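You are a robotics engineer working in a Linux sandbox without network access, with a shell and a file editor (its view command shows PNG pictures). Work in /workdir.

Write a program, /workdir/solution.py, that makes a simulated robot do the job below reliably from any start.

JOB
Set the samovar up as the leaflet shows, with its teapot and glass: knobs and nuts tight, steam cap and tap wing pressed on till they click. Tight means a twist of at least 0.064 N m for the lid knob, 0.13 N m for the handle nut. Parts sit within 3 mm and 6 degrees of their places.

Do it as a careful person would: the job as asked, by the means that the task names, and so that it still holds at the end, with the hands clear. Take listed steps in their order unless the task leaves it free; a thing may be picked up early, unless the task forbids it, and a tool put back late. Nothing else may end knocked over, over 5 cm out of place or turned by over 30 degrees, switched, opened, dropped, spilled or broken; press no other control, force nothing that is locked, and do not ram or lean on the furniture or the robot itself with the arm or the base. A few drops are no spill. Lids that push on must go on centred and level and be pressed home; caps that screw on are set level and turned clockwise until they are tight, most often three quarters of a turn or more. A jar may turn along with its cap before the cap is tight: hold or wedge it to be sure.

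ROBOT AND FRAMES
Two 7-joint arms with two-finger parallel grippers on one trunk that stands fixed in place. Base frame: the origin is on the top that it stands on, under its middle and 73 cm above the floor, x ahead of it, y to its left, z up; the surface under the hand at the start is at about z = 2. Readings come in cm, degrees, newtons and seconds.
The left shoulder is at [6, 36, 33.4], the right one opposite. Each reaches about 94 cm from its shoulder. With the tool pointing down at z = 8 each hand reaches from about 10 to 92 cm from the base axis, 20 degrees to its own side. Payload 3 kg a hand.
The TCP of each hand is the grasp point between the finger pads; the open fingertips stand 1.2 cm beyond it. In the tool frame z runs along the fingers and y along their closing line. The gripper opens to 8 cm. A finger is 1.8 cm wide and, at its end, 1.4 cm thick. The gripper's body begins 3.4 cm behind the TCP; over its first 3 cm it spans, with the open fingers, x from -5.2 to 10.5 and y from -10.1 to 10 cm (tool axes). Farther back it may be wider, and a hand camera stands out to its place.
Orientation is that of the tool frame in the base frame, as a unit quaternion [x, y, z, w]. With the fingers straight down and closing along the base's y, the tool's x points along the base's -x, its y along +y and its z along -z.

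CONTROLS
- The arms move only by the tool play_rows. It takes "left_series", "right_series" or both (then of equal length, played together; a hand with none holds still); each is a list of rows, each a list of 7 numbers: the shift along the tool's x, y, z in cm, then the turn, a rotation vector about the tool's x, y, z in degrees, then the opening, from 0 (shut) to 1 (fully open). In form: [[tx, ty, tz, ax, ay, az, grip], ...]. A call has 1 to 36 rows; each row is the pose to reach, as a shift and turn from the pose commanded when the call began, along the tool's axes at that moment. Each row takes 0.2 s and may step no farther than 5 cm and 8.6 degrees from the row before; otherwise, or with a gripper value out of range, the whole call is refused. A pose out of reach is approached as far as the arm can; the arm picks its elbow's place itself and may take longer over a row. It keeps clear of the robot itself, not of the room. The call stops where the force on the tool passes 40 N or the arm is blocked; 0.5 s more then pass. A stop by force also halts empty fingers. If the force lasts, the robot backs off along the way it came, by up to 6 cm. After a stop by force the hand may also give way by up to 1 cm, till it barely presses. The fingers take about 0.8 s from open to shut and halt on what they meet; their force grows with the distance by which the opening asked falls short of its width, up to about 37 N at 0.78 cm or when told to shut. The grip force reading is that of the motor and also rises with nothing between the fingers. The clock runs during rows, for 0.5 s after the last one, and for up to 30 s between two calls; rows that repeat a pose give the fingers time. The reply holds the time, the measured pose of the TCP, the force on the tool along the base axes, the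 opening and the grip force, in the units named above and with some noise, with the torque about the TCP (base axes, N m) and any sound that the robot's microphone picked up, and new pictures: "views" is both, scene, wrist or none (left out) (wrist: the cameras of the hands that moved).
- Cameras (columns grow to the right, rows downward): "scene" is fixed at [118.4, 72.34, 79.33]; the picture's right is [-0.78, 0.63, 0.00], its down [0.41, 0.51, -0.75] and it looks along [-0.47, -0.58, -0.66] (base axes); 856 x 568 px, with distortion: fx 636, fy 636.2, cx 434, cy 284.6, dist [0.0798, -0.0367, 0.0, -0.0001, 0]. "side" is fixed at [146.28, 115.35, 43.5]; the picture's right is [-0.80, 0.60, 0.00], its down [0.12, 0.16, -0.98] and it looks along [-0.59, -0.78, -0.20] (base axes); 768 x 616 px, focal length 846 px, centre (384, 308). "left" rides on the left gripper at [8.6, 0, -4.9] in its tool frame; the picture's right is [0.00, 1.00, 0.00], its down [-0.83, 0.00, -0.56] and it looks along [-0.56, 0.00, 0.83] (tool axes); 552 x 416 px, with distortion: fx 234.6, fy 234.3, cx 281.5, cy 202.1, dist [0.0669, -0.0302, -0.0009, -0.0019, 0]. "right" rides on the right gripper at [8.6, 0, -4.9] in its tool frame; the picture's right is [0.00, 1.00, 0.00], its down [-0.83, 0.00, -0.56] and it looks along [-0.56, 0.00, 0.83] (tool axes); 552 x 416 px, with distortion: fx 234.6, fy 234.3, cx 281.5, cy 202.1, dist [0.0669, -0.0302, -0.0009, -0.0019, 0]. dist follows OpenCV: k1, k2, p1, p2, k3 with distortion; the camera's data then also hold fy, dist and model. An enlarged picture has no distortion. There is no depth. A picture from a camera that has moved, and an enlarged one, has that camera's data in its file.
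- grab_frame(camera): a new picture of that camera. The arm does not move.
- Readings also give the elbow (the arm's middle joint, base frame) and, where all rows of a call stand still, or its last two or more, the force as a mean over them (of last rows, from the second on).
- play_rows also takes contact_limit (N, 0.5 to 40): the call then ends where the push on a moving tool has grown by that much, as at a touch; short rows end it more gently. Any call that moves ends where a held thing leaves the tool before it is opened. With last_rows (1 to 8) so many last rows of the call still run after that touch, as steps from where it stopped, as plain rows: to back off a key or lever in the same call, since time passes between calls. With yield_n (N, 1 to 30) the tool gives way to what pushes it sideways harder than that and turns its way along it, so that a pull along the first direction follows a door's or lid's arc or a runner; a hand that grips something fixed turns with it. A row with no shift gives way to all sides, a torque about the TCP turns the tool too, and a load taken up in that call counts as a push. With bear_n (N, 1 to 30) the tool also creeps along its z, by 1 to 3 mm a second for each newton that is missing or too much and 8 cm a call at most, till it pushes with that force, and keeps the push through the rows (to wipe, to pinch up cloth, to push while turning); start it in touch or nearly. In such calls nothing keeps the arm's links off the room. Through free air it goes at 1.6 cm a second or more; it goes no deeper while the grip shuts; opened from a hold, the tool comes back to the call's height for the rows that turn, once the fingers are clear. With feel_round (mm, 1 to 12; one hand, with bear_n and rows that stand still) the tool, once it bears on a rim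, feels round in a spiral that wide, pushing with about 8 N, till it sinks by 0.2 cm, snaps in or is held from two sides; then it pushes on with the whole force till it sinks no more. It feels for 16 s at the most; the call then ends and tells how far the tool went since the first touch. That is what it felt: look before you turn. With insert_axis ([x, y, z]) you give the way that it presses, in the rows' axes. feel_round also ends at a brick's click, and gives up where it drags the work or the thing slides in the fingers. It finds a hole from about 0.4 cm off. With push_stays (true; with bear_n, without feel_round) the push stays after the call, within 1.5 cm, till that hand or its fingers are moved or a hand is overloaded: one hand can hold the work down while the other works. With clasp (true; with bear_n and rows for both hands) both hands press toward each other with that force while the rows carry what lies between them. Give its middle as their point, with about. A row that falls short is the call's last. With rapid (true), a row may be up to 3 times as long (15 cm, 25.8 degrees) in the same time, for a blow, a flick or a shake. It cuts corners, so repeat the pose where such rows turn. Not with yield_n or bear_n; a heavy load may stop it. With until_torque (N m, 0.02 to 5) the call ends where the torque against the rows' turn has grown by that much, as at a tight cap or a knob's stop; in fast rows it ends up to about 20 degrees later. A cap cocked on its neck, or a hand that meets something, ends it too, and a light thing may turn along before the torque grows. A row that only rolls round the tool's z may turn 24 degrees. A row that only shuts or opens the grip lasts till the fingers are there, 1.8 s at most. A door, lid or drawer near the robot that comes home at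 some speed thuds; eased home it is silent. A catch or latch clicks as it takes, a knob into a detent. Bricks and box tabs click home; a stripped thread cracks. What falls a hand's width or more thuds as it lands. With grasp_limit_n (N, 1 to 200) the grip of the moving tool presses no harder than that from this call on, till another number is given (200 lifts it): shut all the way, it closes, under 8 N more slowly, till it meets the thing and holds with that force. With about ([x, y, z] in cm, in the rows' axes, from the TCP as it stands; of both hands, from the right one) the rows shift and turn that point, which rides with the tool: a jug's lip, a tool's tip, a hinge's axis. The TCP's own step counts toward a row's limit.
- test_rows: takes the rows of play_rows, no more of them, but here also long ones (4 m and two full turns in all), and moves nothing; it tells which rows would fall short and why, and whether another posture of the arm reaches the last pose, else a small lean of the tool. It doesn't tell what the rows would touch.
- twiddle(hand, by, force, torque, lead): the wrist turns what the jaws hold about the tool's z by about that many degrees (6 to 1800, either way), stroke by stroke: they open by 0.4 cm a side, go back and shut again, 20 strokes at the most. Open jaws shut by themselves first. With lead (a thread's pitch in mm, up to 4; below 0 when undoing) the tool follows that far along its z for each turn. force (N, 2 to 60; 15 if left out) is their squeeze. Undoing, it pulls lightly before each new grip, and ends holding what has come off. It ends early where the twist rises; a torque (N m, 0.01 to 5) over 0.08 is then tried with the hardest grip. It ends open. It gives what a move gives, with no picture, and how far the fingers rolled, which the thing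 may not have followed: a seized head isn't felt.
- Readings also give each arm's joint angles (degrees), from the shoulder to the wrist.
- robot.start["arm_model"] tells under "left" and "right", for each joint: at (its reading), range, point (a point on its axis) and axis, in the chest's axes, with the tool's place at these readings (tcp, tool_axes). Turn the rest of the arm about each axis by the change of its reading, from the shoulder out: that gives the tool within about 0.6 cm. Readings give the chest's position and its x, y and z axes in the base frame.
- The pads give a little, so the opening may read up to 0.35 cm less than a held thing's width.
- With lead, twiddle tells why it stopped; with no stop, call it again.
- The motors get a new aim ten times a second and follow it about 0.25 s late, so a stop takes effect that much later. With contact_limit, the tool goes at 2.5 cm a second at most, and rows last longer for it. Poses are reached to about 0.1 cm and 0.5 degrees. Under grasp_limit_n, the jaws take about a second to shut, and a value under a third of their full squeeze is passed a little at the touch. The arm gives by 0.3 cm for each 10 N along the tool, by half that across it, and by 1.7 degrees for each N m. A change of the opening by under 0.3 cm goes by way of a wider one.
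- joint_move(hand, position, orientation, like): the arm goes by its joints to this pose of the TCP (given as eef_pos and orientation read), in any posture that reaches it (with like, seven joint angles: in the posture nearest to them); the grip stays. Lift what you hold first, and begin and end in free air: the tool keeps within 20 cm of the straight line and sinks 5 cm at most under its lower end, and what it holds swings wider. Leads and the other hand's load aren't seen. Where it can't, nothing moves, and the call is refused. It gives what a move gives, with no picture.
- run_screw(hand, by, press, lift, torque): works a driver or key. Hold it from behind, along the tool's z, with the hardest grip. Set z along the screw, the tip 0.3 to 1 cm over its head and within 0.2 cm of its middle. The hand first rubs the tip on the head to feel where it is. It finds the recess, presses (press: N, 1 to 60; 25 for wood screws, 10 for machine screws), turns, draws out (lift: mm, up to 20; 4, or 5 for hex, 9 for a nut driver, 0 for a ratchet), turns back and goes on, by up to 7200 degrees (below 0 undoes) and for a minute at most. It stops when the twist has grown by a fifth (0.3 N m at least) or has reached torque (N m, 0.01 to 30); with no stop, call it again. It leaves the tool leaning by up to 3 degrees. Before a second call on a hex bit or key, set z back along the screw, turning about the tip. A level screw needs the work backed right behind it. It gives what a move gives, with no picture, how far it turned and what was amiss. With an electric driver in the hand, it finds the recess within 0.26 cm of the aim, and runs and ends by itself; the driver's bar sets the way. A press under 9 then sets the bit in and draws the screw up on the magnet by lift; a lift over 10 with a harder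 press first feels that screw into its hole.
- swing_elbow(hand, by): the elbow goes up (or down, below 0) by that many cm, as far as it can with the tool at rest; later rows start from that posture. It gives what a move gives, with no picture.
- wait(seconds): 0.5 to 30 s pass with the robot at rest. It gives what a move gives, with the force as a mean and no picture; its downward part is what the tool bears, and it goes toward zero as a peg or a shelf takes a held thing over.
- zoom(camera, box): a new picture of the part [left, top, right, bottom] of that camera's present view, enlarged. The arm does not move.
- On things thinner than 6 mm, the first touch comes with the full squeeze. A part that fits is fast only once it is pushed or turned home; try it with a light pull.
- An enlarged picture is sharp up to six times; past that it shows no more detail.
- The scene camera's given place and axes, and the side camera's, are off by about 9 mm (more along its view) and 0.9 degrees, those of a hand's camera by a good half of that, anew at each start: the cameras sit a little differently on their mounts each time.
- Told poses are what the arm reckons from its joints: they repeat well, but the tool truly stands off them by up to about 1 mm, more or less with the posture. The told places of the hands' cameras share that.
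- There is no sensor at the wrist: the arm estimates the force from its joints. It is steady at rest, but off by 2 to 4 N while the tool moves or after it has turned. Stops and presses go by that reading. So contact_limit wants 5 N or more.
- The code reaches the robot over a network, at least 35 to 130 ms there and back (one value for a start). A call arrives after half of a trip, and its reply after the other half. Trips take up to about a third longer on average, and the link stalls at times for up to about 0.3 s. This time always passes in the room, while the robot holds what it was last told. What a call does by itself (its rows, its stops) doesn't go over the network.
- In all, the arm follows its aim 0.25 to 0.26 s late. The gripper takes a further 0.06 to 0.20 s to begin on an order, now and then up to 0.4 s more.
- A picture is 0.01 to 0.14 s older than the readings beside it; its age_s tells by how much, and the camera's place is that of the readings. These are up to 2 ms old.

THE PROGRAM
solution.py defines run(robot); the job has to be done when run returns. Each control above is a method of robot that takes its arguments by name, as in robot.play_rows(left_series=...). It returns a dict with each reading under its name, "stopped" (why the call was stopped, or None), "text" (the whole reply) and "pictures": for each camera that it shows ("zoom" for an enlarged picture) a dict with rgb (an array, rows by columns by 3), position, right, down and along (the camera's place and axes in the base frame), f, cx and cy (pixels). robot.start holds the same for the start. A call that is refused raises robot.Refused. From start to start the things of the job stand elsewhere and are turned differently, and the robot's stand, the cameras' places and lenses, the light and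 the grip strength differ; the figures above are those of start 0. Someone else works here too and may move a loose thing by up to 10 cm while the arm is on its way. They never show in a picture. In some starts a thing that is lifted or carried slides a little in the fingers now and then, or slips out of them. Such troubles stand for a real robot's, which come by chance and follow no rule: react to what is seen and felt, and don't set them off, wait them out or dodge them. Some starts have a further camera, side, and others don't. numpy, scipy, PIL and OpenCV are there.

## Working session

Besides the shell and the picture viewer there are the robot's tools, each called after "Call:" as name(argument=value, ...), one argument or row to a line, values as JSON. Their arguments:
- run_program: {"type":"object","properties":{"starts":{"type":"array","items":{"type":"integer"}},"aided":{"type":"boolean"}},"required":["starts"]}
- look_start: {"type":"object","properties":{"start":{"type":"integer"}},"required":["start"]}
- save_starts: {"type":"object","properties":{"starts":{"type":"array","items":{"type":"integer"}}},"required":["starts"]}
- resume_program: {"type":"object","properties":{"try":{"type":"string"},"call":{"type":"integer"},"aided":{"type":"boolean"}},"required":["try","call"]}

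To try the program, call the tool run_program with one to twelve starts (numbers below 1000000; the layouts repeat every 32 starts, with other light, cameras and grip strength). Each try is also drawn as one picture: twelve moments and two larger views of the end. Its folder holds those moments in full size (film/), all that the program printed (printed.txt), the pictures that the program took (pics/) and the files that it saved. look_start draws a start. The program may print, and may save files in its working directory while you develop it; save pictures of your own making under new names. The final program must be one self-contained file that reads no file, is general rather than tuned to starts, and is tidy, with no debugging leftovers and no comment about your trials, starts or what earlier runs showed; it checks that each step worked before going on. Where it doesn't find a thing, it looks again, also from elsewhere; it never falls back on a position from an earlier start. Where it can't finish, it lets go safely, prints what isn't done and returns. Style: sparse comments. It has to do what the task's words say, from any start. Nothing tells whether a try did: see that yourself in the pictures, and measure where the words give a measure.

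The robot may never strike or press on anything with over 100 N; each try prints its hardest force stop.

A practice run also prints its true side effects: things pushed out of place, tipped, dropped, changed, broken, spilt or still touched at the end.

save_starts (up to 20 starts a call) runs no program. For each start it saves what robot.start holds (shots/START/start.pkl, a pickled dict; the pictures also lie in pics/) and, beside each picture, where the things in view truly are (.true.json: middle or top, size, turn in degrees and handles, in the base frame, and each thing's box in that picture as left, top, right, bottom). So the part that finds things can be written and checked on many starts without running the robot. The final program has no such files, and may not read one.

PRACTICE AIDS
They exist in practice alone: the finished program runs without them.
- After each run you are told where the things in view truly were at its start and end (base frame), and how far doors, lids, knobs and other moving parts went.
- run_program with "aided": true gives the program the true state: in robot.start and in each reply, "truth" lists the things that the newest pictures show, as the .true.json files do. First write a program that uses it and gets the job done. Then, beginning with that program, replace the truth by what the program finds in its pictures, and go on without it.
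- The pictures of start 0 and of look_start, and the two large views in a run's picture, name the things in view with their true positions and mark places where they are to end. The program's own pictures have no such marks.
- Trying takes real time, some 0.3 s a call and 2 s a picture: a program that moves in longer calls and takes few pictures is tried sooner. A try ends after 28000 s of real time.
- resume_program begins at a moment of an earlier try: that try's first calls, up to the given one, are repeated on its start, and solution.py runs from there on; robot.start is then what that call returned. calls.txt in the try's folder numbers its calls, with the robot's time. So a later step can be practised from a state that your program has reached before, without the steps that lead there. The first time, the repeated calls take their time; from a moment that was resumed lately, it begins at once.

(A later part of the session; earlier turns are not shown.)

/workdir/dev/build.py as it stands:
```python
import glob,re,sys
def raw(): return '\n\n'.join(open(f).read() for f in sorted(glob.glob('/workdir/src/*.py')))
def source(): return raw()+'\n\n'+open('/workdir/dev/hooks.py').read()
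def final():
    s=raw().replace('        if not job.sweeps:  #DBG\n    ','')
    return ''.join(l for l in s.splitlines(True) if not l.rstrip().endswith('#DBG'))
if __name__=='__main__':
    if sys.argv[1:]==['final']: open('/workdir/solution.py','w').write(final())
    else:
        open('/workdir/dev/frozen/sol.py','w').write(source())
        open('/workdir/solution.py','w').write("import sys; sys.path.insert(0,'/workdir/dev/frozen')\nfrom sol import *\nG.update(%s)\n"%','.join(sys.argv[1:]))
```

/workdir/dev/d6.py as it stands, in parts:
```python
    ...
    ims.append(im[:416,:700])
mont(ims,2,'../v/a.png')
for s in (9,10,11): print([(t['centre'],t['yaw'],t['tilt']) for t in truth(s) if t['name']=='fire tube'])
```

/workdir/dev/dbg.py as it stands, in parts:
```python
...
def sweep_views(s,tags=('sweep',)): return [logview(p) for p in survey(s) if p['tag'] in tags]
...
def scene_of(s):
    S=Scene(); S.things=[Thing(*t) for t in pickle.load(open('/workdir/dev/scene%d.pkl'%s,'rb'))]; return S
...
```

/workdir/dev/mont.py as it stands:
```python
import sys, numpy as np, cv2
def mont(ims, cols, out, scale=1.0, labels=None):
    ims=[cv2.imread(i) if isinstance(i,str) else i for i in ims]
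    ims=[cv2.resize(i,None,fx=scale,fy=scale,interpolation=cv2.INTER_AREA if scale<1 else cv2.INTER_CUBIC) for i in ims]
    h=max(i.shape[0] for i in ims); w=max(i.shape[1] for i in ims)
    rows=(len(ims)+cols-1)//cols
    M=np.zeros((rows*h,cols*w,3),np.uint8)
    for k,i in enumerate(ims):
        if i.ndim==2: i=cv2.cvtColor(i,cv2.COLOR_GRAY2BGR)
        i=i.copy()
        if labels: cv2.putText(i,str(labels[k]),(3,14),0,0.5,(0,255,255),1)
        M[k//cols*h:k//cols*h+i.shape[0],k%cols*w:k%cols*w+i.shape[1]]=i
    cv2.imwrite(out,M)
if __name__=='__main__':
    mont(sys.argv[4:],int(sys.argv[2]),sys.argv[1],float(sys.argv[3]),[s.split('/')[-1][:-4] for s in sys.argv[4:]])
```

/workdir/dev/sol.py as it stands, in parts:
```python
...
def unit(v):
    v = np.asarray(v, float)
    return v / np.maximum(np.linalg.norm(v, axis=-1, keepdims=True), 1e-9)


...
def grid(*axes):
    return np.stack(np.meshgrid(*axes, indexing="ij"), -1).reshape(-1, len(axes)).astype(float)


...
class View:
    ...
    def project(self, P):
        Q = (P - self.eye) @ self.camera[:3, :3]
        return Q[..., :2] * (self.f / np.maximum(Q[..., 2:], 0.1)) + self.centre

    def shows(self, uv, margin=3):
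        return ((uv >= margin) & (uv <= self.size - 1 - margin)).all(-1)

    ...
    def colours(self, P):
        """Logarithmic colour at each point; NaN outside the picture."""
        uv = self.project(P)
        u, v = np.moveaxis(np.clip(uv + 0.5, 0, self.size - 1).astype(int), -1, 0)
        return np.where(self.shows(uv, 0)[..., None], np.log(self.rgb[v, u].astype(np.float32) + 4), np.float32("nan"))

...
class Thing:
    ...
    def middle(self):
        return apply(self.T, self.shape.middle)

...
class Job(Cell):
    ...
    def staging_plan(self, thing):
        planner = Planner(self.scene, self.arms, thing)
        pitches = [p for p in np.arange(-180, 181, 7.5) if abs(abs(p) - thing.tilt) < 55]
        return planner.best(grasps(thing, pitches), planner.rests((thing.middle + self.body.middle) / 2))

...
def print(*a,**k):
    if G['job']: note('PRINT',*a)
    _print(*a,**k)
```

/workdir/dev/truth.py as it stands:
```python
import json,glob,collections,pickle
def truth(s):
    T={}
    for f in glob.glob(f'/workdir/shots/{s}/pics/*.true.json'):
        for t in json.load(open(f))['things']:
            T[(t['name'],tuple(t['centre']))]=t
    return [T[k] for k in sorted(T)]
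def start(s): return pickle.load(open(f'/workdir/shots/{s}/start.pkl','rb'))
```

```bash
cd /workdir/dev; cat > p2.py <<'E'
from dbg import *
class R:
    Refused=KeyError
ims=[]
for s in map(int,sys.argv[1:]):
    r=R(); r.start=start(s); J=Job(r); J.scene=S=scene_of(s); J.scene.wall=J.scene.things[0].T[1,3]-32.3; V=None
    for t in S.things:
        if t.loose:
            p=J.staging_plan(t)
            if not p or p.cost>13:
                print(s,t.name,t.middle.round(1),t.T[:3,2].round(2),p and round(p.cost,1)); V=V or sweep_views(s)
                v=max([v for v in V if v.shows(v.project(t.middle),15)],key=lambda v:unit(v.eye-t.middle)[2])
                Q=grid(np.arange(-9,9,.08),np.arange(-9,9,.08),[0]).reshape(225,225,3)+t.middle
                im=np.clip(np.exp(np.nan_to_num(v.colours(Q))*.7)*5.5,0,255).astype(np.uint8)[...,::-1].copy(); cv2.putText(im,'%d %s'%(s,t.name),(3,14),0,.5,(0,255,255)); ims.append(im)
mont(ims,6,'../v/a.png')
E
python p2.py 2 3 4 7 9 10 15 16 22 24 27 29
```

```text
2 teapot [58.7 27.9  6.3] [0. 0. 1.] None
2 knob [ 52.4 -25.3   3. ] [-0.99 -0.13 -0.05] 14.3
3 knob [86.6 -0.4  3.2] [-0.  0.  1.] None
3 grip [ 87.3 -20.5   3.2] [0.99 0.15 0.  ] 16.5
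4 nut [86.2 -5.6  2.9] [0. 0. 1.] None
4 nut [ 84.1 -17.3   2.9] [-0.01 -1.    0.  ] None
7 teapot [55.9 35.7  6.3] [-0.  0.  1.] None
7 nut [ 87.6 -37.6   3. ] [0.99 0.16 0.02] 15.2
9 tube [ 72.5 -44.    3.9] [ 0.01 -1.   -0.01] 17.6
9 cap [82.4 -1.9  2.8] [-0.  0.  1.] 14.3
10 teapot [61.  39.3  6.3] [ 0. -0.  1.] None
10 tube [ 66.4 -43.5   3.9] [-0.03 -1.    0.01] 15.2
10 strainer [66.6 18.7  4.2] [-0.2  -0.97  0.16] 16.6
10 nut [87.6  4.4  2.9] [-0. -0.  1.] None
15 holder [89.8  6.   3.7] [-0. -0.  1.] None
15 glass [73.5  8.7  4.4] [ 0.   -0.99  0.11] 15.0
15 nut [ 79.2 -45.6   3. ] [-0.03 -1.    0.03] 15.5
16 teapot [61.3 40.6  6.3] [0. 0. 1.] None
16 nut [ 75.3 -12.4   2.9] [-0.02  1.    0.02] 16.0
22 spindle [86.   5.3  4.1] [-0. -0.  1.] None
22 knob [ 87.6 -14.1   3. ] [1.   0.09 0.02] 17.5
24 lid [ 53.1 -20.7   4.2] [-0.15 -0.    0.99] None
24 glass [60.9 18.3  4. ] [ 0.02 -1.    0.05] 16.7
24 cap [67.4 -7.9  2.8] [ 0. -0.  1.] 14.6
24 grip [ 65.1 -37.1   3.2] [ 0.27  0.96 -0.  ] 14.2
27 teapot [61.1 39.3  6.3] [ 0. -0.  1.] None
27 nut [ 78.8 -12.1   3. ] [-0.05  1.    0.03] 17.8
29 lid [ 52.6 -17.9   4. ] [-0.13  0.01  0.99] None
29 nut [84.2 -0.3  2.9] [0. 0. 1.] None
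```

View /workdir/v/a.png

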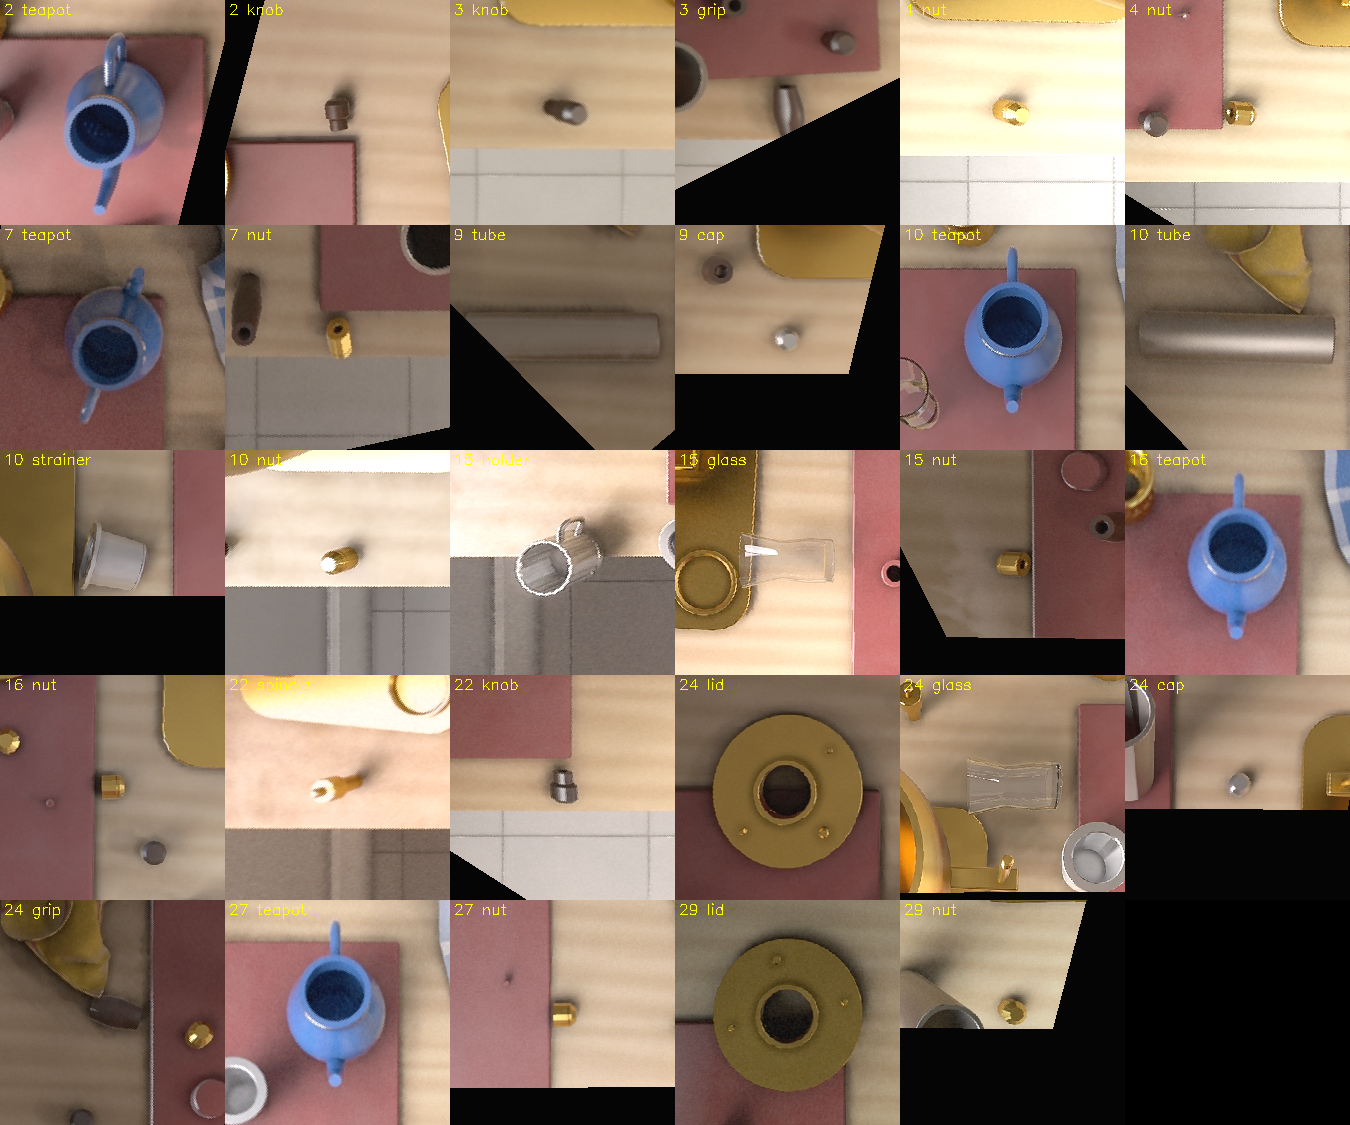

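```bash
cd /workdir; wc -l src/*.py dev/*.py; cat src/a_head.py src/b_shapes.py src/c_parts.py
```

```text
    94 src/a_head.py
   178 src/b_shapes.py
    90 src/c_parts.py
    72 src/d_kin.py
   154 src/e_vision.py
   140 src/f_arm.py
   157 src/g_scene.py
   176 src/h_plan.py
   230 src/i_find.py
   139 src/j_cell.py
   306 src/k_job.py
    49 dev/base0.py
    11 dev/build.py
    53 dev/bundle.py
    19 dev/d1.py
    12 dev/d2.py
    16 dev/d3.py
     3 dev/d4.py
    35 dev/d5.py
    15 dev/d6.py
    41 dev/dbg.py
   128 dev/exp1.py
    44 dev/hooks.py
    29 dev/m1.py
    10 dev/m10.py
     6 dev/m11.py
    19 dev/m12.py
    21 dev/m13.py
    24 dev/m2.py
     8 dev/m3.py
    16 dev/m4.py
     9 dev/m5.py
    14 dev/m6.py
    18 dev/m7.py
    13 dev/m8.py
    14 dev/m9.py
    15 dev/mont.py
    20 dev/p1.py
    15 dev/p2.py
    18 dev/prof.py
     6 dev/show.py
  1802 dev/sol.py
    10 dev/t1.py
     8 dev/truth.py
    25 dev/tune.py
  4282 total
"""Assembles the samovar, its teapot and its glass in the order of the leaflet. Units: cm, degrees, newtons."""
import collections
import functools
import itertools

import cv2
import numpy as np
from scipy.spatial import ConvexHull, cKDTree
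from scipy.spatial.transform import Rotation

HANDS = ("right", "left")
UP = np.array([0.0, 0.0, 1.0])
DOWN = np.diag([-1.0, 1.0, -1.0])


# ---------------------------------------------------------------- geometry

def unit(v):
    v = np.asarray(v, float)
    return v / np.maximum(np.linalg.norm(v, axis=-1, keepdims=True), 1e-9)


def dot(a, b):
    return (a * b).sum(-1)


def norm(v):
    return np.linalg.norm(v, axis=-1)


def wrap(degrees):
    return (degrees + 180) % 360 - 180


def rot(axis, degrees):
    axis = np.eye(3)["xyz".index(axis)] if isinstance(axis, str) else unit(axis)
    return Rotation.from_rotvec(np.multiply.outer(np.radians(degrees), axis)).as_matrix()


def rotvec(R):
    return np.degrees(Rotation.from_matrix(R).as_rotvec())


def pose(R=None, p=(0, 0, 0)):
    R = np.eye(3) if R is None else R
    T = np.zeros(np.broadcast_shapes(R.shape[:-2], np.shape(p)[:-1]) + (4, 4))
    T[..., :3, :3], T[..., :3, 3], T[..., 3, 3] = R, p, 1
    return T


def shifted(T, d):
    return pose(T[..., :3, :3], T[..., :3, 3] + d)


def inv(T):
    return np.linalg.inv(T)


def apply(T, P):
    return np.asarray(P, float) @ T[:3, :3].T + T[:3, 3]


def angle(a, b):
    return np.degrees(np.arccos(np.clip(dot(unit(a), unit(b)), -1, 1)))


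def heading(v):
    return np.degrees(np.arctan2(v[1], v[0]))


def level(degrees):
    a = np.radians(degrees)
    return np.stack([np.cos(a), np.sin(a), np.zeros_like(a)], -1)


def align(a, b):
    """The least rotation that takes direction a to direction b."""
    axis = np.cross(a, b)
    return rot(axis if norm(axis) > 1e-9 else np.cross(a, [0.6, 0.8, 0.01]), angle(a, b))


def along_line(points, step):
    """Evenly spread points on a polyline, with its direction at each."""
    points = np.asarray(points, float)
    legs = np.diff(points, axis=0)
    ends = np.cumsum(norm(legs))
    count = max(1, round(ends[-1] / step))
    s = (np.arange(count) + 0.5) * ends[-1] / count
    i = np.searchsorted(ends, s)
    return points[i + 1] - unit(legs)[i] * (ends[i] - s)[:, None], unit(legs)[i]


def grid(*axes):
    return np.stack(np.meshgrid(*axes, indexing="ij"), -1).reshape(-1, len(axes)).astype(float)
# ---------------------------------------------------------------- solids

class Outline:
    """A filled polygon, shrunk a little so that points on its border count as outside."""

    def __init__(self, polygon):
        self.origin = polygon.min(0) - 0.1
        self.cell = 0.02
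        size = np.ceil((polygon.max(0) + 0.1 - self.origin) / self.cell).astype(int)
        mask = np.zeros(size[::-1], np.uint8)
        cv2.fillPoly(mask, [np.round((polygon - self.origin) / self.cell).astype(np.int32)], 1)
        self.mask = cv2.erode(mask, np.ones((3, 3), np.uint8)) > 0

    def holds(self, a, b):
        i = np.clip((b - self.origin[1]) / self.cell + 0.5, 0, self.mask.shape[0] - 1).astype(int)
        j = np.clip((a - self.origin[0]) / self.cell + 0.5, 0, self.mask.shape[1] - 1).astype(int)
        return self.mask[i, j]


class Lathe:
    """A counter-clockwise (radius, height) profile turned about an upright axis."""

    def __init__(self, profile, at=(0, 0, 0)):
        self.profile, self.at = np.array(profile, float), np.array(at, float)
        self.legs = np.roll(self.profile, -1, 0) - self.profile
        self.normals = unit(self.legs[:, ::-1] * [1, -1])
        self.sharp = angle(self.normals, np.roll(self.normals, 1, 0)) > 30
        self.outline = Outline(self.profile - np.outer(self.profile[:, 0] == 0, [0.1, 0]))

    def holds(self, P):
        P = P - self.at
        return self.outline.holds(np.hypot(P[:, 0], P[:, 1]), P[:, 2])

    def circles(self, profile, step):
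        counts = np.maximum(2 * np.pi * profile[:, 0] / step, 5).round().astype(int)
        i = np.repeat(np.arange(len(profile)), counts)
        radial = level(np.concatenate([(np.arange(n) + 0.5) * 360 / n for n in counts]))
        return i, radial, radial * profile[i, :1] + UP * profile[i, 1:] + self.at

    def surface(self, step):
        rings = np.vstack([along_line([*self.profile, self.profile[0]], step)[0], self.profile[self.sharp]])
        return self.circles(rings, step)[2]

    def edges(self, eye, step):
        i, radial, P = self.circles(self.profile, step)
        towards = np.c_[dot(eye - P, radial), (eye - P)[:, 2]]
        front, behind = dot(towards, self.normals[i]) > 0, dot(towards, self.normals[i - 1]) > 0
        keep = ((front != behind) | (front & self.sharp[i])) & (self.profile[i, 0] > 0)
        found = [(P[keep], np.cross(UP, radial[keep]))]
        e = eye - self.at
        for (r, z), (dr, dz), (nr, nz) in zip(self.profile, self.legs, self.normals):
            over, under = nr * r - nz * (e[2] - z), nr * norm(e[:2])
            if abs(over) < abs(under) and 2 * r + dr > 0:
                for side in (1, -1):
                    d = level(heading(e) + side * np.degrees(np.arccos(over / under)))
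                    found.append(along_line(self.at + [d * r + UP * z, d * (r + dr) + UP * (z + dz)], step))
        return found


class Pipe:
    """A round bar along a path of (x, z, radius) in the plane y = 0."""

    def __init__(self, path):
        path = np.array(path, float)
        self.path = np.c_[path[:, 0], np.zeros(len(path)), path[:, 1:]]
        self.beads = along_line(self.path, 0.15)[0]
        self.tree = cKDTree(self.beads[:, :3])

    def holds(self, P):
        d, i = self.tree.query(P)
        return d < self.beads[i, 3] - 0.03

    def surface(self, step):
        beads, D = along_line(self.path, step)
        across = unit(np.cross(D[:, :3], [0, 1, 0]))
        return np.vstack([beads[:, :3] + beads[:, 3:] * (c * across + [0, s, 0]) for c, s, _ in level(np.arange(0, 360, 45.0))])

    def edges(self, eye, step):
        beads, D = along_line(self.path, step)
        side = unit(np.cross(D[:, :3], eye - beads[:, :3])) * beads[:, 3:]
        return [(beads[:, :3] + side, D[:, :3]), (beads[:, :3] - side, D[:, :3])]


class Slab:
    """A polygon drawn out from low to high along the last of three axes."""

    def __init__(self, polygon, low, high, axes="xyz"):
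        self.polygon, self.low, self.high = np.array(polygon, float), low, high
        self.axes = np.eye(3)[["xyz".index(a) for a in axes]]
        self.outline = Outline(self.polygon)
        legs = np.roll(self.polygon, -1, 0) - self.polygon
        self.corners = self.polygon[angle(legs, np.roll(legs, 1, 0)) > 50]

    def holds(self, P):
        P = P @ self.axes.T
        return self.outline.holds(P[:, 0], P[:, 1]) & (P[:, 2] > self.low + 0.02) & (P[:, 2] < self.high - 0.02)

    def loop(self, height, step):
        return along_line(np.array([(*p, height) for p in [*self.polygon, self.polygon[0]]]) @ self.axes, step)

    def surface(self, step):
        (a0, b0), (a1, b1) = self.polygon.min(0), self.polygon.max(0)
        faces = grid(np.arange(a0, a1, step), np.arange(b0, b1, step), [self.low, self.high])
        heights = np.linspace(self.low, self.high, 2 + int((self.high - self.low) / step))
        return np.vstack([faces[self.outline.holds(faces[:, 0], faces[:, 1])] @ self.axes, *[self.loop(h, step)[0] for h in heights]])

    def edges(self, eye, step):
        posts = [along_line(np.array([(*p, self.low), (*p, self.high)]) @ self.axes, step) for p in self.corners]
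        return [self.loop(self.low, step), self.loop(self.high, step), *posts]


class Shape:
    """A rigid thing made of solids. Its origin is the middle of its foot and z is its axis."""

    def __init__(self, *solids, clear=False, step=0.35):
        self.solids, self.clear = solids, clear
        self.core = tuple(s for s in solids if isinstance(s, Lathe) and not s.at.any())
        self.trim = tuple(s for s in solids if s not in self.core)
        clouds = [s.surface(step) for s in solids]
        self.boxes = [(c.min(0) - 0.15, c.max(0) + 0.15) for c in clouds]
        self.hulls = [ConvexHull(c) for c in clouds]
        self.cloud = np.vstack(clouds)
        self.low, self.high = self.cloud.min(0), self.cloud.max(0)
        self.height = self.high[2]
        self.middle = UP * self.height / 2
        self.radius = norm(self.cloud - self.middle).max()

    def holds(self, P):
        inside = np.zeros(len(P), bool)
        for solid, (low, high) in zip(self.solids, self.boxes):
            near = np.flatnonzero(((P > low) & (P < high)).all(1))
            inside[near] |= solid.holds(P[near])
        return inside

    def wraps(self, P):
        """Which of the points lie in a solid or its hollow."""
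        return np.any([(P @ hull.equations[:, :3].T + hull.equations[:, 3] < 0).all(1) for hull in self.hulls], 0)

    def hides(self, P, eye):
        """Which of the points this shape hides from the eye."""
        rays = unit(eye - P) + 1e-9
        t0, t1 = (self.low - 0.1 - P) / rays, (self.high + 0.1 - P) / rays
        near = np.maximum(np.minimum(t0, t1).max(1), 0)
        far = np.minimum(np.maximum(t0, t1).min(1), norm(eye - P))
        counts = np.maximum((far - near) / 0.13, 0).astype(int)
        i = np.repeat(np.arange(len(P)), counts)
        t = near[i] + 0.13 * (np.arange(len(i)) - (np.cumsum(counts) - counts)[i] + 0.5)
        return np.bincount(i, self.holds(P[i] + rays[i] * t[:, None]), len(P)) > 0

    def edges(self, eye, step, solids=None):
        """Points on the outline and creases that the eye sees, and the direction of the edge at each."""
        P, D = map(np.vstack, zip(*[e for s in solids or self.solids for e in s.edges(eye, step)]))
        seen = np.ones(len(P), bool) if self.clear else ~self.hides(P, eye)
        return P[seen], D[seen]


class Deck(Shape):
    """A shape whose first solid is a flat sheet that other things can stand on."""

    def __init__(self, *solids):
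        super().__init__(*solids, step=0.6)
        self.sheet = solids[0]
        self.cloud = self.cloud[~self.covers(self.cloud, -0.1) | (self.cloud[:, 2] > self.sheet.high + 0.01)]

    def covers(self, P, margin=0.0):
        low, high = self.sheet.polygon.min(0) - margin, self.sheet.polygon.max(0) + margin
        x, y = P[..., 0], P[..., 1]
        return (x > low[0]) & (x < high[0]) & (y > low[1]) & (y < high[1]) & (margin > 0 or self.sheet.outline.holds(x, y))


def turned(*profile, at=(0, 0, 0)):
    return Lathe([(0, profile[0][1]), *profile, (0, profile[-1][1])], at)


def oblong(x0, x1, y0, y1, corner=0.0):
    centres = [(x1 - corner, y1 - corner), (x0 + corner, y1 - corner), (x0 + corner, y0 + corner), (x1 - corner, y0 + corner)]
    arc = np.linspace(0, 90, 7 if corner else 1)
    return [c + corner * level(90 * k + a)[:2] for k, c in enumerate(centres) for a in arc]
# ---------------------------------------------------------------- the samovar's parts

# The body's x runs along the tap, the lid's towards its vent, the teapot's and the holder's towards the handle.
ROD, TAP, RING, VENT, STUD = 10.2, 10.0, (14.0, 5.82), 4.4, 4.6

SHAPES = {
    "peg mat": Deck(
        Slab(oblong(-16, 16, -10.5, 10.5), 0, 0.8),
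        turned((1.5, 0.8), (1.5, 2), at=(2.6, -5.9, 0)),
        *[turned((0.2, 0.8), (0.2, 1.6), at=(6.8, y, 0)) for y in (1.2, 7)]),
    "cup mat": Deck(
        Slab(oblong(-16, 16, -10.5, 10.5), 0, 0.8),
        Lathe([(0.65, 0.8), (1, 0.8), (1, 3), (0.65, 3)], (5.1, -7.3, 0))),
    "body": Deck(
        Slab(oblong(-8, 18, -9.5, 9.5, 3), 0, 0.6),
        Slab(oblong(-4.5, 4.5, -4.5, 4.5), 0.6, 1.8),
        turned((3.9, 1.8), (3.9, 2), (2.55, 3.1), (2.35, 4.3), (3, 5.3), (4.8, 6.4), (6.1, 8), (6.8, 10), (7, 12), (6.9, 14),
               (6.5, 15.2), (5.9, 16.1), (5.9, 16.5), (5.5, 16.5), (5.5, 16.1), (6.4, 14), (6.6, 12), (6.3, 10), (5.6, 8.2),
               (4.4, 7), (3.4, 6.6), (2.57, 6.6), (2.57, 5.8)),
        Lathe([(1.97, 5.8), (2.57, 5.8), (2.57, 8.8), (2.37, 8.8), (1.97, 8.4)]),
        Lathe([(2.22, 0.6), (2.72, 0.6), (2.72, 1.27), (2.42, 1.27), (2.22, 1.07)], (*RING, 0)),
        turned((0.8, 6.7), (1.15, 7), (1.15, 9.8), (0.82, 9.8), (0.65, 9.62), (0.65, 7.4), at=(TAP, 0, 0)),
        Pipe([(6.2, 8.5, 0.65), (9, 8.5, 0.65)]),
        Pipe([(11, 8.5, 0.55), (11.9, 8.5, 0.55), (12.6, 8.3, 0.55), (13.05, 7.8, 0.55), (13.2, 7.1, 0.55), (13.2, 6, 0.55)]),
        Slab(oblong(-0.7, 0.7, 6.9, 11.1), 11.25, 11.75),
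        Slab(oblong(-0.7, 0.7, -11.1, -6.9), 11.25, 11.75),
        *[turned((0.28, 11.75), (0.28, 16.7), (0.2, 16.8), at=(0, y, 0)) for y in (ROD, -ROD)]),
    "tube": Shape(Lathe([(1.65, 0), (1.9, 0), (1.9, 15), (1.65, 15)]), step=0.5),
    "lid": Shape(
        Lathe([(2.2, 0.8), (4.9, 0.8), (4.9, 0), (5.25, 0.3), (5.25, 0.8), (6, 0.8), (6, 1.2), (2.4, 1.2), (2.4, 2.8), (2, 2.8), (2, 1)]),
        turned((0.4, 1.2), (0.4, 1.77), (0.25, 1.9), at=(VENT, 0, 0)),
        *[turned((0.25, 1.2), (0.25, 1.94), (0.14, 2.04), at=(0, y, 0)) for y in (STUD, -STUD)],
        step=0.5),
    "cap": Shape(turned((0.4, 0.7), (0.4, 0), (0.85, 0), (0.85, 1.2), (0.55, 1.5))),
    "knob": Shape(turned((0.3, 0.8), (0.3, 0), (0.7, 0), (0.7, 0.85), (0.95, 1.1), (0.95, 2.1), (0.65, 2.4))),
    "grip": Shape(Lathe([(0.48, 0), (0.9, 0), (1.17, 1.6), (1.17, 2.4), (0.9, 4), (0.48, 4)])),
    "nut": Shape(turned((0.35, 1.1), (0.35, 0), (0.93, 0), (0.93, 1.4), (0.55, 1.8))),
    "spindle": Shape(turned((0.42, 0), (0.6, 0.18), (0.6, 2.1), (0.95, 2.1), (0.95, 3.3), (0.35, 3.3), (0.35, 4), (0.25, 4.1))),
    "wing": Shape(
        turned((0.4, 0.8), (0.4, 0), (0.95, 0), (0.95, 1.2)),
        Slab([(0.65, 1.2), (1.55, 2.55), (1, 3.55), (0, 4.05), (-1, 3.55), (-1.55, 2.55), (-0.65, 1.2)], -0.25, 0.25, "yzx")),
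    "crown": Shape(Lathe([(2, 0), (2.43, 0), (2.43, 1.65), (2.85, 2.9), (2.9, 3.8), (2.55, 3.8), (2.35, 3.6), (2.35, 2.9),
                          (2.05, 1.6), (1.5, 1.6), (1.5, 1.25), (2, 1.25)])),
    "teapot": Shape(
        turned((2.25, 0), (2.25, 0.6), (3.2, 0.9), (4, 2.6), (3.9, 3.7), (2.6, 6.1), (2.6, 7), (2.2, 7), (2.2, 6.1), (3.5, 3.6),
               (3.5, 2.6), (2.9, 1.3), (2.4, 1)),
        Pipe([(3.1, 5.2, 0.4), (5, 5.5, 0.4), (5.9, 5.05, 0.4), (6.2, 4.1, 0.4), (6.05, 2.9, 0.4), (5.4, 2.35, 0.4), (3.6, 2, 0.4)]),
        Pipe([(-3.7, 2.8, 0.8), (-5, 3.45, 0.65), (-5.5, 4.3, 0.55), (-6.15, 6, 0.42)]),
        step=0.5),
    "strainer": Shape(turned((1.85, 0), (2.07, 0.2), (2.07, 4.05), (2.6, 4.05), (2.6, 4.4), (1.97, 4.4), (1.82, 4.25), (1.82, 0.3))),
    "potlid": Shape(turned((1.5, 0), (1.7, 0.2), (1.7, 0.6), (2.5, 0.6), (2.5, 0.9), (1.7, 1.35), (0.55, 1.7), (0.7, 1.9),
                           (0.7, 2.8), (0.4, 3.1))),
    "holder": Shape(
        turned((2.12, 0), (2.12, 3.3), (1.85, 3.15), (1.85, 0.35)),
        Pipe([(2.1, 2.75, 0.22), (3.3, 3.25, 0.22), (3.85, 3, 0.22), (4.03, 2.2, 0.22), (3.9, 1.4, 0.22), (3.4, 1, 0.22), (2.1, 0.85, 0.22)])),
    "glass": Shape(turned((1.75, 0), (1.78, 2), (1.58, 3.6), (1.62, 4.4), (2.2, 7.2)), clear=True),
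}
PAIRS = ("grip", "knob", "nut")
REVERSIBLE = ("tube", "grip")

# The leaflet's steps: the part, its mate, its seat in the mate's frame, how far above the seat it meets the mate,
# the radius and height of the mouth or post that it meets, the ways it may face in the body's frame, and its fastening.
Step = collections.namedtuple("Step", "name mate seat entry mouth facings fastening", defaults=(range(0, 360, 10), None))
STEPS = [
    Step("tube", "body", (0, 0, 5.8), 3.0, (2.3, 3.0)),
    Step("lid", "tube", (0, 0, 9.92), 4.3, (1.9, 5.1), (0,)),
    Step("cap", "lid", (VENT, 0, 1.2), 0.7, (0.5, 0.7), fastening="click"),
    *[Step("knob", "lid", (0, y, 1.2), 0.85, (0.5, 0.85), fastening="thread") for y in (-STUD, STUD)],
    *[Step("grip", "body", (0, y, 11.75), 5.05, (0.5, 5.05)) for y in (-ROD, ROD)],
    *[Step("nut", "body", (0, y, 15.75), 1.05, (0.9, 1.05), fastening="thread") for y in (-ROD, ROD)],
    Step("spindle", "body", (TAP, 0, 7.7), 2.1, (1.0, 2.1)),
    Step("wing", "spindle", (0, 0, 3.3), 0.8, (0.9, 0.8), (0, 180), "click"),
    Step("crown", "tube", (0, 0, 13.75), 1.25, (1.9, 1.25)),
    Step("teapot", "crown", (0, 0, 2.9), 0.9, (2.7, 0.9), (90,)),
    Step("strainer", "teapot", (0, 0, 2.95), 4.05, (2.4, 4.05)),
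    Step("potlid", "strainer", (0, 0, 3.8), 0.6, (2.3, 0.6)),
    Step("holder", "body", (*RING, 0.6), 0.7, (2.6, 0.7), (90,)),
    Step("glass", "holder", (0, 0, 0.35), 2.95, (2.0, 2.95)),
]
TWIST = {"knob": 0.1, "nut": 0.19}
# The fingers reach below the strainer's brim, so it is let go this far above its seat.
LET_GO = collections.defaultdict(float, strainer=0.55)

# One finger in the tool's axes, with the face of its pad at y = 0.
FINGERTIP = [(-0.58, 0.87), (0.9, 0.87), (1.02, 0.78), (1.02, -0.78), (0.9, -0.87), (-0.58, -0.87)]
FINGER = Shape(
    Slab(FINGERTIP, 0, 0.925, "zxy"),
    Slab(FINGERTIP, 0.925, 1.42, "zxy"),
    Slab([(0.78, -0.64), (1.51, -0.64), (2.563, -2.25), (2.563, -4.4), (1.774, -4.4), (1.774, -2.26)], -0.96, 0.96, "yzx"),
    Slab([(1.3, -2.28), (1.774, -2.28), (1.774, -4.4), (1.18, -4.4), (1.18, -2.4)], -0.96, 0.96, "yzx"))
```

```bash
cd /workdir; cat src/d_kin.py src/e_vision.py
```

```text
# ---------------------------------------------------------------- arm kinematics

class Chain:
    """One arm's kinematics. The left arm's readings are those of the right arm's mirror image."""
    UPPER, FORE, CRANK, WRIST, TOOL = 31.6, 38.4, 8.25, 8.8, 20.7

    def __init__(self, hand, start):
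        model = start["arm_model"][hand]
        self.limits = np.array(model["range"], float)
        self.shoulder = np.array(start["chest position"]) + model["point"][0]
        self.sign = np.array([1.0] * 7 if hand == "right" else [-1, 1, -1, 1, -1, 1, -1])

    def frames(self, q):
        q = np.asarray(q, float) * self.sign
        R3 = rot("z", q[..., 0]) @ rot("y", q[..., 1]) @ rot("z", q[..., 2])
        R4 = R3 @ rot("y", q[..., 3])
        R6 = R4 @ rot("z", q[..., 4]) @ rot("y", q[..., 5])
        elbow = self.shoulder + R3 @ [self.CRANK, 0, self.UPPER]
        wrist = elbow + R4 @ [-self.CRANK, 0, self.FORE]
        tool = pose(R6 @ rot("z", q[..., 6]), wrist + R6 @ [-self.WRIST, 0, self.TOOL])
        return R3, elbow, R4, wrist, R6, tool

    def tool(self, q):
        return self.frames(q)[-1]

    def spheres(self, q):
        R3, elbow, R4, wrist, R6, _ = self.frames(q)
        side = R6[:, 1]
        centres = [self.shoulder + R3 @ [0, 0, 13], self.shoulder + R3 @ [0, 0, 19], self.shoulder + R3 @ [1.5, 1, 24],
                   elbow + R3 @ [-3, 3, -4], elbow + R3 @ [0, 5, 0], elbow + R3 @ [0, -5, 0],
                   elbow + R4 @ [-5, -2, 5], elbow + R4 @ [-8.25, 0, 11], elbow + R4 @ [-8.25, 0, 17],
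                   wrist - 15 * R4[:, 2] + 5 * side, wrist - 8 * R4[:, 2] + 8 * side, wrist + 8 * side, wrist,
                   wrist + R6 @ [-8.8, 0, -4], wrist + R6 @ [-8.8, 0, 2], wrist + R6 @ [-8.8, 0, 6]]
        return np.array(centres), np.array([5.7] * 9 + [4.5, 4.5, 5.2, 5.2, 4.8, 4.8, 4.8])

    def postures(self, T, rolls):
        """Elbow-up joint angles for poses T at each angle of the last joint, and how awkward each is."""
        R6 = T[:, None, :3, :3] @ rot("z", -rolls * self.sign[6])
        tool, pitch = R6[..., 2], R6[..., 1]
        line = T[:, None, :3, 3] - self.TOOL * tool + self.WRIST * R6[..., 0] - self.shoulder
        d, u = norm(line), unit(line)
        a, b = np.hypot(self.UPPER, self.CRANK), np.hypot(self.FORE, self.CRANK)
        at_wrist = np.arccos(np.clip((b * b + d * d - a * a) / (2 * b * d), -1, 1)) + np.arctan(self.CRANK / self.FORE)
        at_root = np.arccos(np.clip((a * a + d * d - b * b) / (2 * a * d), -1, 1)) + np.arctan(self.CRANK / self.UPPER)
        n = pitch - dot(u, pitch)[..., None] * u
        c = dot(u, pitch) / np.tan(at_wrist) / np.maximum(norm(n), 1e-6)
        m = np.cross(u, unit(n))
        m *= np.where(m[..., 2:] < 0, -1, 1)
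        w = np.clip(c, -1, 1)[..., None] * unit(n) + np.sqrt(np.clip(1 - c * c, 0, 1))[..., None] * m
        fore = np.cos(at_wrist)[..., None] * u - np.sin(at_wrist)[..., None] * w
        upper = np.cos(at_root)[..., None] * u + np.sin(at_root)[..., None] * w
        hinge = np.cross(w, u)
        lean = np.where(dot(upper[..., :2], u[..., :2]) < 0, -1, 1)
        swing = np.arctan2(lean * upper[..., 1], lean * upper[..., 0])

        def between(v0, v1, about):
            return np.arctan2(dot(np.cross(v0, v1), about), dot(v0, v1))

        q = np.degrees(np.stack([swing, lean * np.arccos(np.clip(upper[..., 2], -1, 1)),
                                 between(level(np.degrees(swing) + 90), hinge, upper), at_wrist + at_root,
                                 between(hinge, pitch, fore), between(fore, tool, pitch), 0 * d], -1)) * self.sign
        q[..., 6] = rolls
        room = np.minimum(q - self.limits[:, 0], self.limits[:, 1] - q).min(-1)
        cost = (hinge[..., 2] / 0.5) ** 2 + (q[..., 2] / 120) ** 2 + (q[..., 4] / 90) ** 2 + np.maximum(1 - room / 20, 0)
        return q, np.where((d < a + b - 0.15) & (np.abs(c) <= 1) & (room > 4), cost, np.inf)

    def solve(self, T):
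        """The most natural posture for each pose, and its cost (infinite where out of reach)."""
        single = T.ndim == 2
        q, cost = self.postures(T.reshape(-1, 4, 4), np.arange(*self.limits[6], 0.5 if single else 3.0))
        best = (np.arange(len(q)), cost.argmin(1))
        return (q[best][0], cost[best][0]) if single else (q[best], cost[best])
# ---------------------------------------------------------------- pictures and edge fitting

class View:
    """An undistorted picture with its camera's pose."""

    def __init__(self, picture, camera=None):
        rgb, self.f = picture["rgb"], picture["f"]
        self.centre = np.array([picture["cx"], picture["cy"]]) - 0.5
        if "dist" in picture:
            K = np.array([[self.f, 0, self.centre[0]], [0, self.f, self.centre[1]], [0, 0, 1]])
            rgb = cv2.undistort(rgb, K + np.diag([0, picture["fy"] - self.f, 0]), np.array(picture["dist"], float), None, K)
        self.rgb, self.size = rgb, np.array(rgb.shape[1::-1])
        self.camera = told_camera(picture) if camera is None else camera
        self.fingers = []

    @property
    def eye(self):
        return self.camera[:3, 3]

    def project(self, P):
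        Q = (P - self.eye) @ self.camera[:3, :3]
        return Q[..., :2] * (self.f / np.maximum(Q[..., 2:], 0.1)) + self.centre

    def shows(self, uv, margin=3):
        return ((uv >= margin) & (uv <= self.size - 1 - margin)).all(-1)

    def scale(self, point):
        return self.f / max((point - self.eye) @ self.camera[:3, 2], 3.0)

    def colours(self, P):
        """Logarithmic colour at each point; NaN outside the picture."""
        uv = self.project(P)
        u, v = np.moveaxis(np.clip(uv + 0.5, 0, self.size - 1).astype(int), -1, 0)
        return np.where(self.shows(uv, 0)[..., None], np.log(self.rgb[v, u].astype(np.float32) + 4), np.float32("nan"))

    def profiles(self, uv, normals, reach):
        """Strength of edges that run across each normal, at each pixel along it."""
        low, high = np.maximum(uv.min(0) - reach - 4, 0).astype(int), (uv.max(0) + reach + 6).astype(int)
        at = (uv[:, None] - low + normals[:, None] * np.arange(-reach, reach + 1)[:, None]).astype(np.float32)
        slopes = gradients(self.rgb[low[1]:high[1], low[0]:high[0]])
        gx, gy = (cv2.remap(g, at[..., 0], at[..., 1], cv2.INTER_LINEAR) for g in slopes)
        nx, ny = normals[:, 0, None, None], normals[:, 1, None, None]
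        return np.maximum(norm(gx * nx + gy * ny) - 1.3 * norm(gy * nx - gx * ny), 0)


def gradients(rgb):
    tone = cv2.GaussianBlur(np.log(rgb.astype(np.float32) + 25), (0, 0), 0.8)
    return cv2.Scharr(tone, -1, 1, 0, scale=1 / 32), cv2.Scharr(tone, -1, 0, 1, scale=1 / 32)


def told_camera(picture):
    axes = np.c_[picture["right"], picture["down"], picture["along"]]
    return pose(Rotation.from_matrix(axes).as_matrix(), picture["position"])


def sight(view, shape, T, others=(), spacing=5):
    """The edges of a shape at T that the view shows past the other things, in the base frame."""
    step = max(spacing / view.scale(apply(T, shape.middle)), shape.radius / 90)
    P, D = shape.edges(apply(inv(T), view.eye), step)
    P, D = apply(T, P), D @ T[:3, :3].T
    seen = view.shows(view.project(P))
    for other, place in [*others, *view.fingers]:
        if not other.clear and seen.any():
            back = inv(place)
            seen[seen] = ~other.hides(apply(back, P[seen]), apply(back, view.eye))
    return P[seen], D[seen]


class Match:
    """The picture's edges near a model's edges, and how a small motion about the pivot shifts the model's."""

    def __init__(self, view, P, D, pivot, reach):
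        self.scale = view.scale(P.mean(0))
        self.reach = int(np.clip(reach * self.scale, 4, 90)) + 2
        uv = view.project(P)
        normals = unit(view.project(P + 0.01 * D) - uv)[:, ::-1] * [1, -1]
        pull = np.stack([dot(view.project(P + 0.01 * e) - uv, normals) for e in np.eye(3)], 1) * 100
        self.J = np.c_[pull, np.radians(np.cross(P - pivot, pull))]
        g = view.profiles(uv, normals, self.reach)
        before, here, after = g[:, :-2], g[:, 1:-1], g[:, 2:]
        self.ridge = np.where((here >= before) & (here > after), np.maximum(here - 0.004, 0) / (here + 0.035), 0)
        rows, best = np.arange(len(g))[:, None], np.argsort(-self.ridge, 1)[:, :6]
        fine = (after - before) / np.maximum(2 * (2 * here - before - after), 1e-6)
        self.offsets = best + 1 - self.reach + np.clip(fine[rows, best], -0.5, 0.5)
        self.strength = self.ridge[rows, best]

    def votes(self, motions, blur):
        width = max(blur * self.scale, 1.0)
        s = np.arange(-self.reach, self.reach + 1)
        field = (self.strength[..., None] ** 2 * np.exp(-0.5 * ((s - self.offsets[..., None]) / width) ** 2)).max(1)
        some = np.arange(0, len(field), 1 + len(field) // 300)
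        at = np.clip(self.J[some] @ motions.T + self.reach + 0.5, 0, 2 * self.reach).astype(int)
        return field[some[:, None], at].mean(0) * len(field)

    def equations(self, motion, blur):
        width = max(blur * self.scale, 0.9)
        residual = self.offsets - (self.J @ motion)[:, None]
        w = self.strength ** 2 * np.exp(-0.5 * (residual / width) ** 2)
        w /= (w.sum(1, keepdims=True) + 0.25) * width ** 2
        return self.J.T @ (self.J * w.sum(1)[:, None]), self.J.T @ (w * self.offsets).sum(1)

    def support(self, motion):
        residual = self.offsets - (self.J @ motion)[:, None]
        return (self.strength * np.exp(-0.5 * (residual / max(0.035 * self.scale, 1.0)) ** 2)).max(1)


def freedom(shift, turn=0.0, axes=np.eye(3)):
    """Likely motions as columns: so far along and so many degrees about each of the axes."""
    sizes = np.r_[np.broadcast_to(shift, 3), np.broadcast_to(turn, 3)]
    return (np.kron(np.eye(2), axes) * sizes)[:, sizes > 0]


def fit(members, T, views, free, reach, others=(), rounds=3):
    """Moves a rigid group of (shape, pose within the group) onto the views' edges. Gives the pose and its support."""
    support = 0.0
    pivot = apply(T @ members[0][1], members[0][0].middle)
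    gone = np.zeros(free.shape[1])
    for turn in range(rounds):
        placed = [(shape, T @ place) for shape, place in members]
        matches = []
        for view in views:
            P, D = map(np.vstack, zip(*[sight(view, *m, [*others, *(o for o in placed if o is not m)]) for m in placed]))
            if len(P) > 10:
                matches.append(Match(view, P, D, pivot, reach))
        if not matches:
            return T, 0.0
        x, blur = np.zeros(free.shape[1]), reach / 2
        if turn == 0:
            tries = np.random.default_rng(0).normal(size=(2500, len(x))) * np.linspace(0, 1, 2500)[:, None] ** 0.3
            blur = reach / 6
            x = tries[np.argmax(sum(m.votes(tries @ free.T, blur) for m in matches) * (1 - 0.004 * dot(tries, tries)))]
        for width in np.geomspace(min(blur, 0.1), 0.022, 14):
            A, b = map(sum, zip(*[m.equations(free @ x, width) for m in matches]))
            x = np.linalg.solve(free.T @ A @ free / 20 + np.eye(len(x)), free.T @ b / 20 - gone)
        gone += x
        motion = free @ x
        support = np.concatenate([m.support(motion) for m in matches]).mean()
        R = Rotation.from_rotvec(motion[3:], degrees=True).as_matrix()
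        T = pose(R, pivot + motion[:3] - R @ pivot) @ T
        pivot = pivot + motion[:3]
        reach = max(reach / 3, 0.12)
    return T, support


def best_of(fits):
    return max(fits, key=lambda found: found[1])


def alone(shape):
    return [(shape, np.eye(4))]


def fingers(tool, gap):
    return [(FINGER, tool @ pose(rot("z", a)) @ pose(p=(0, gap / 2, 0))) for a in (0, 180)]
```

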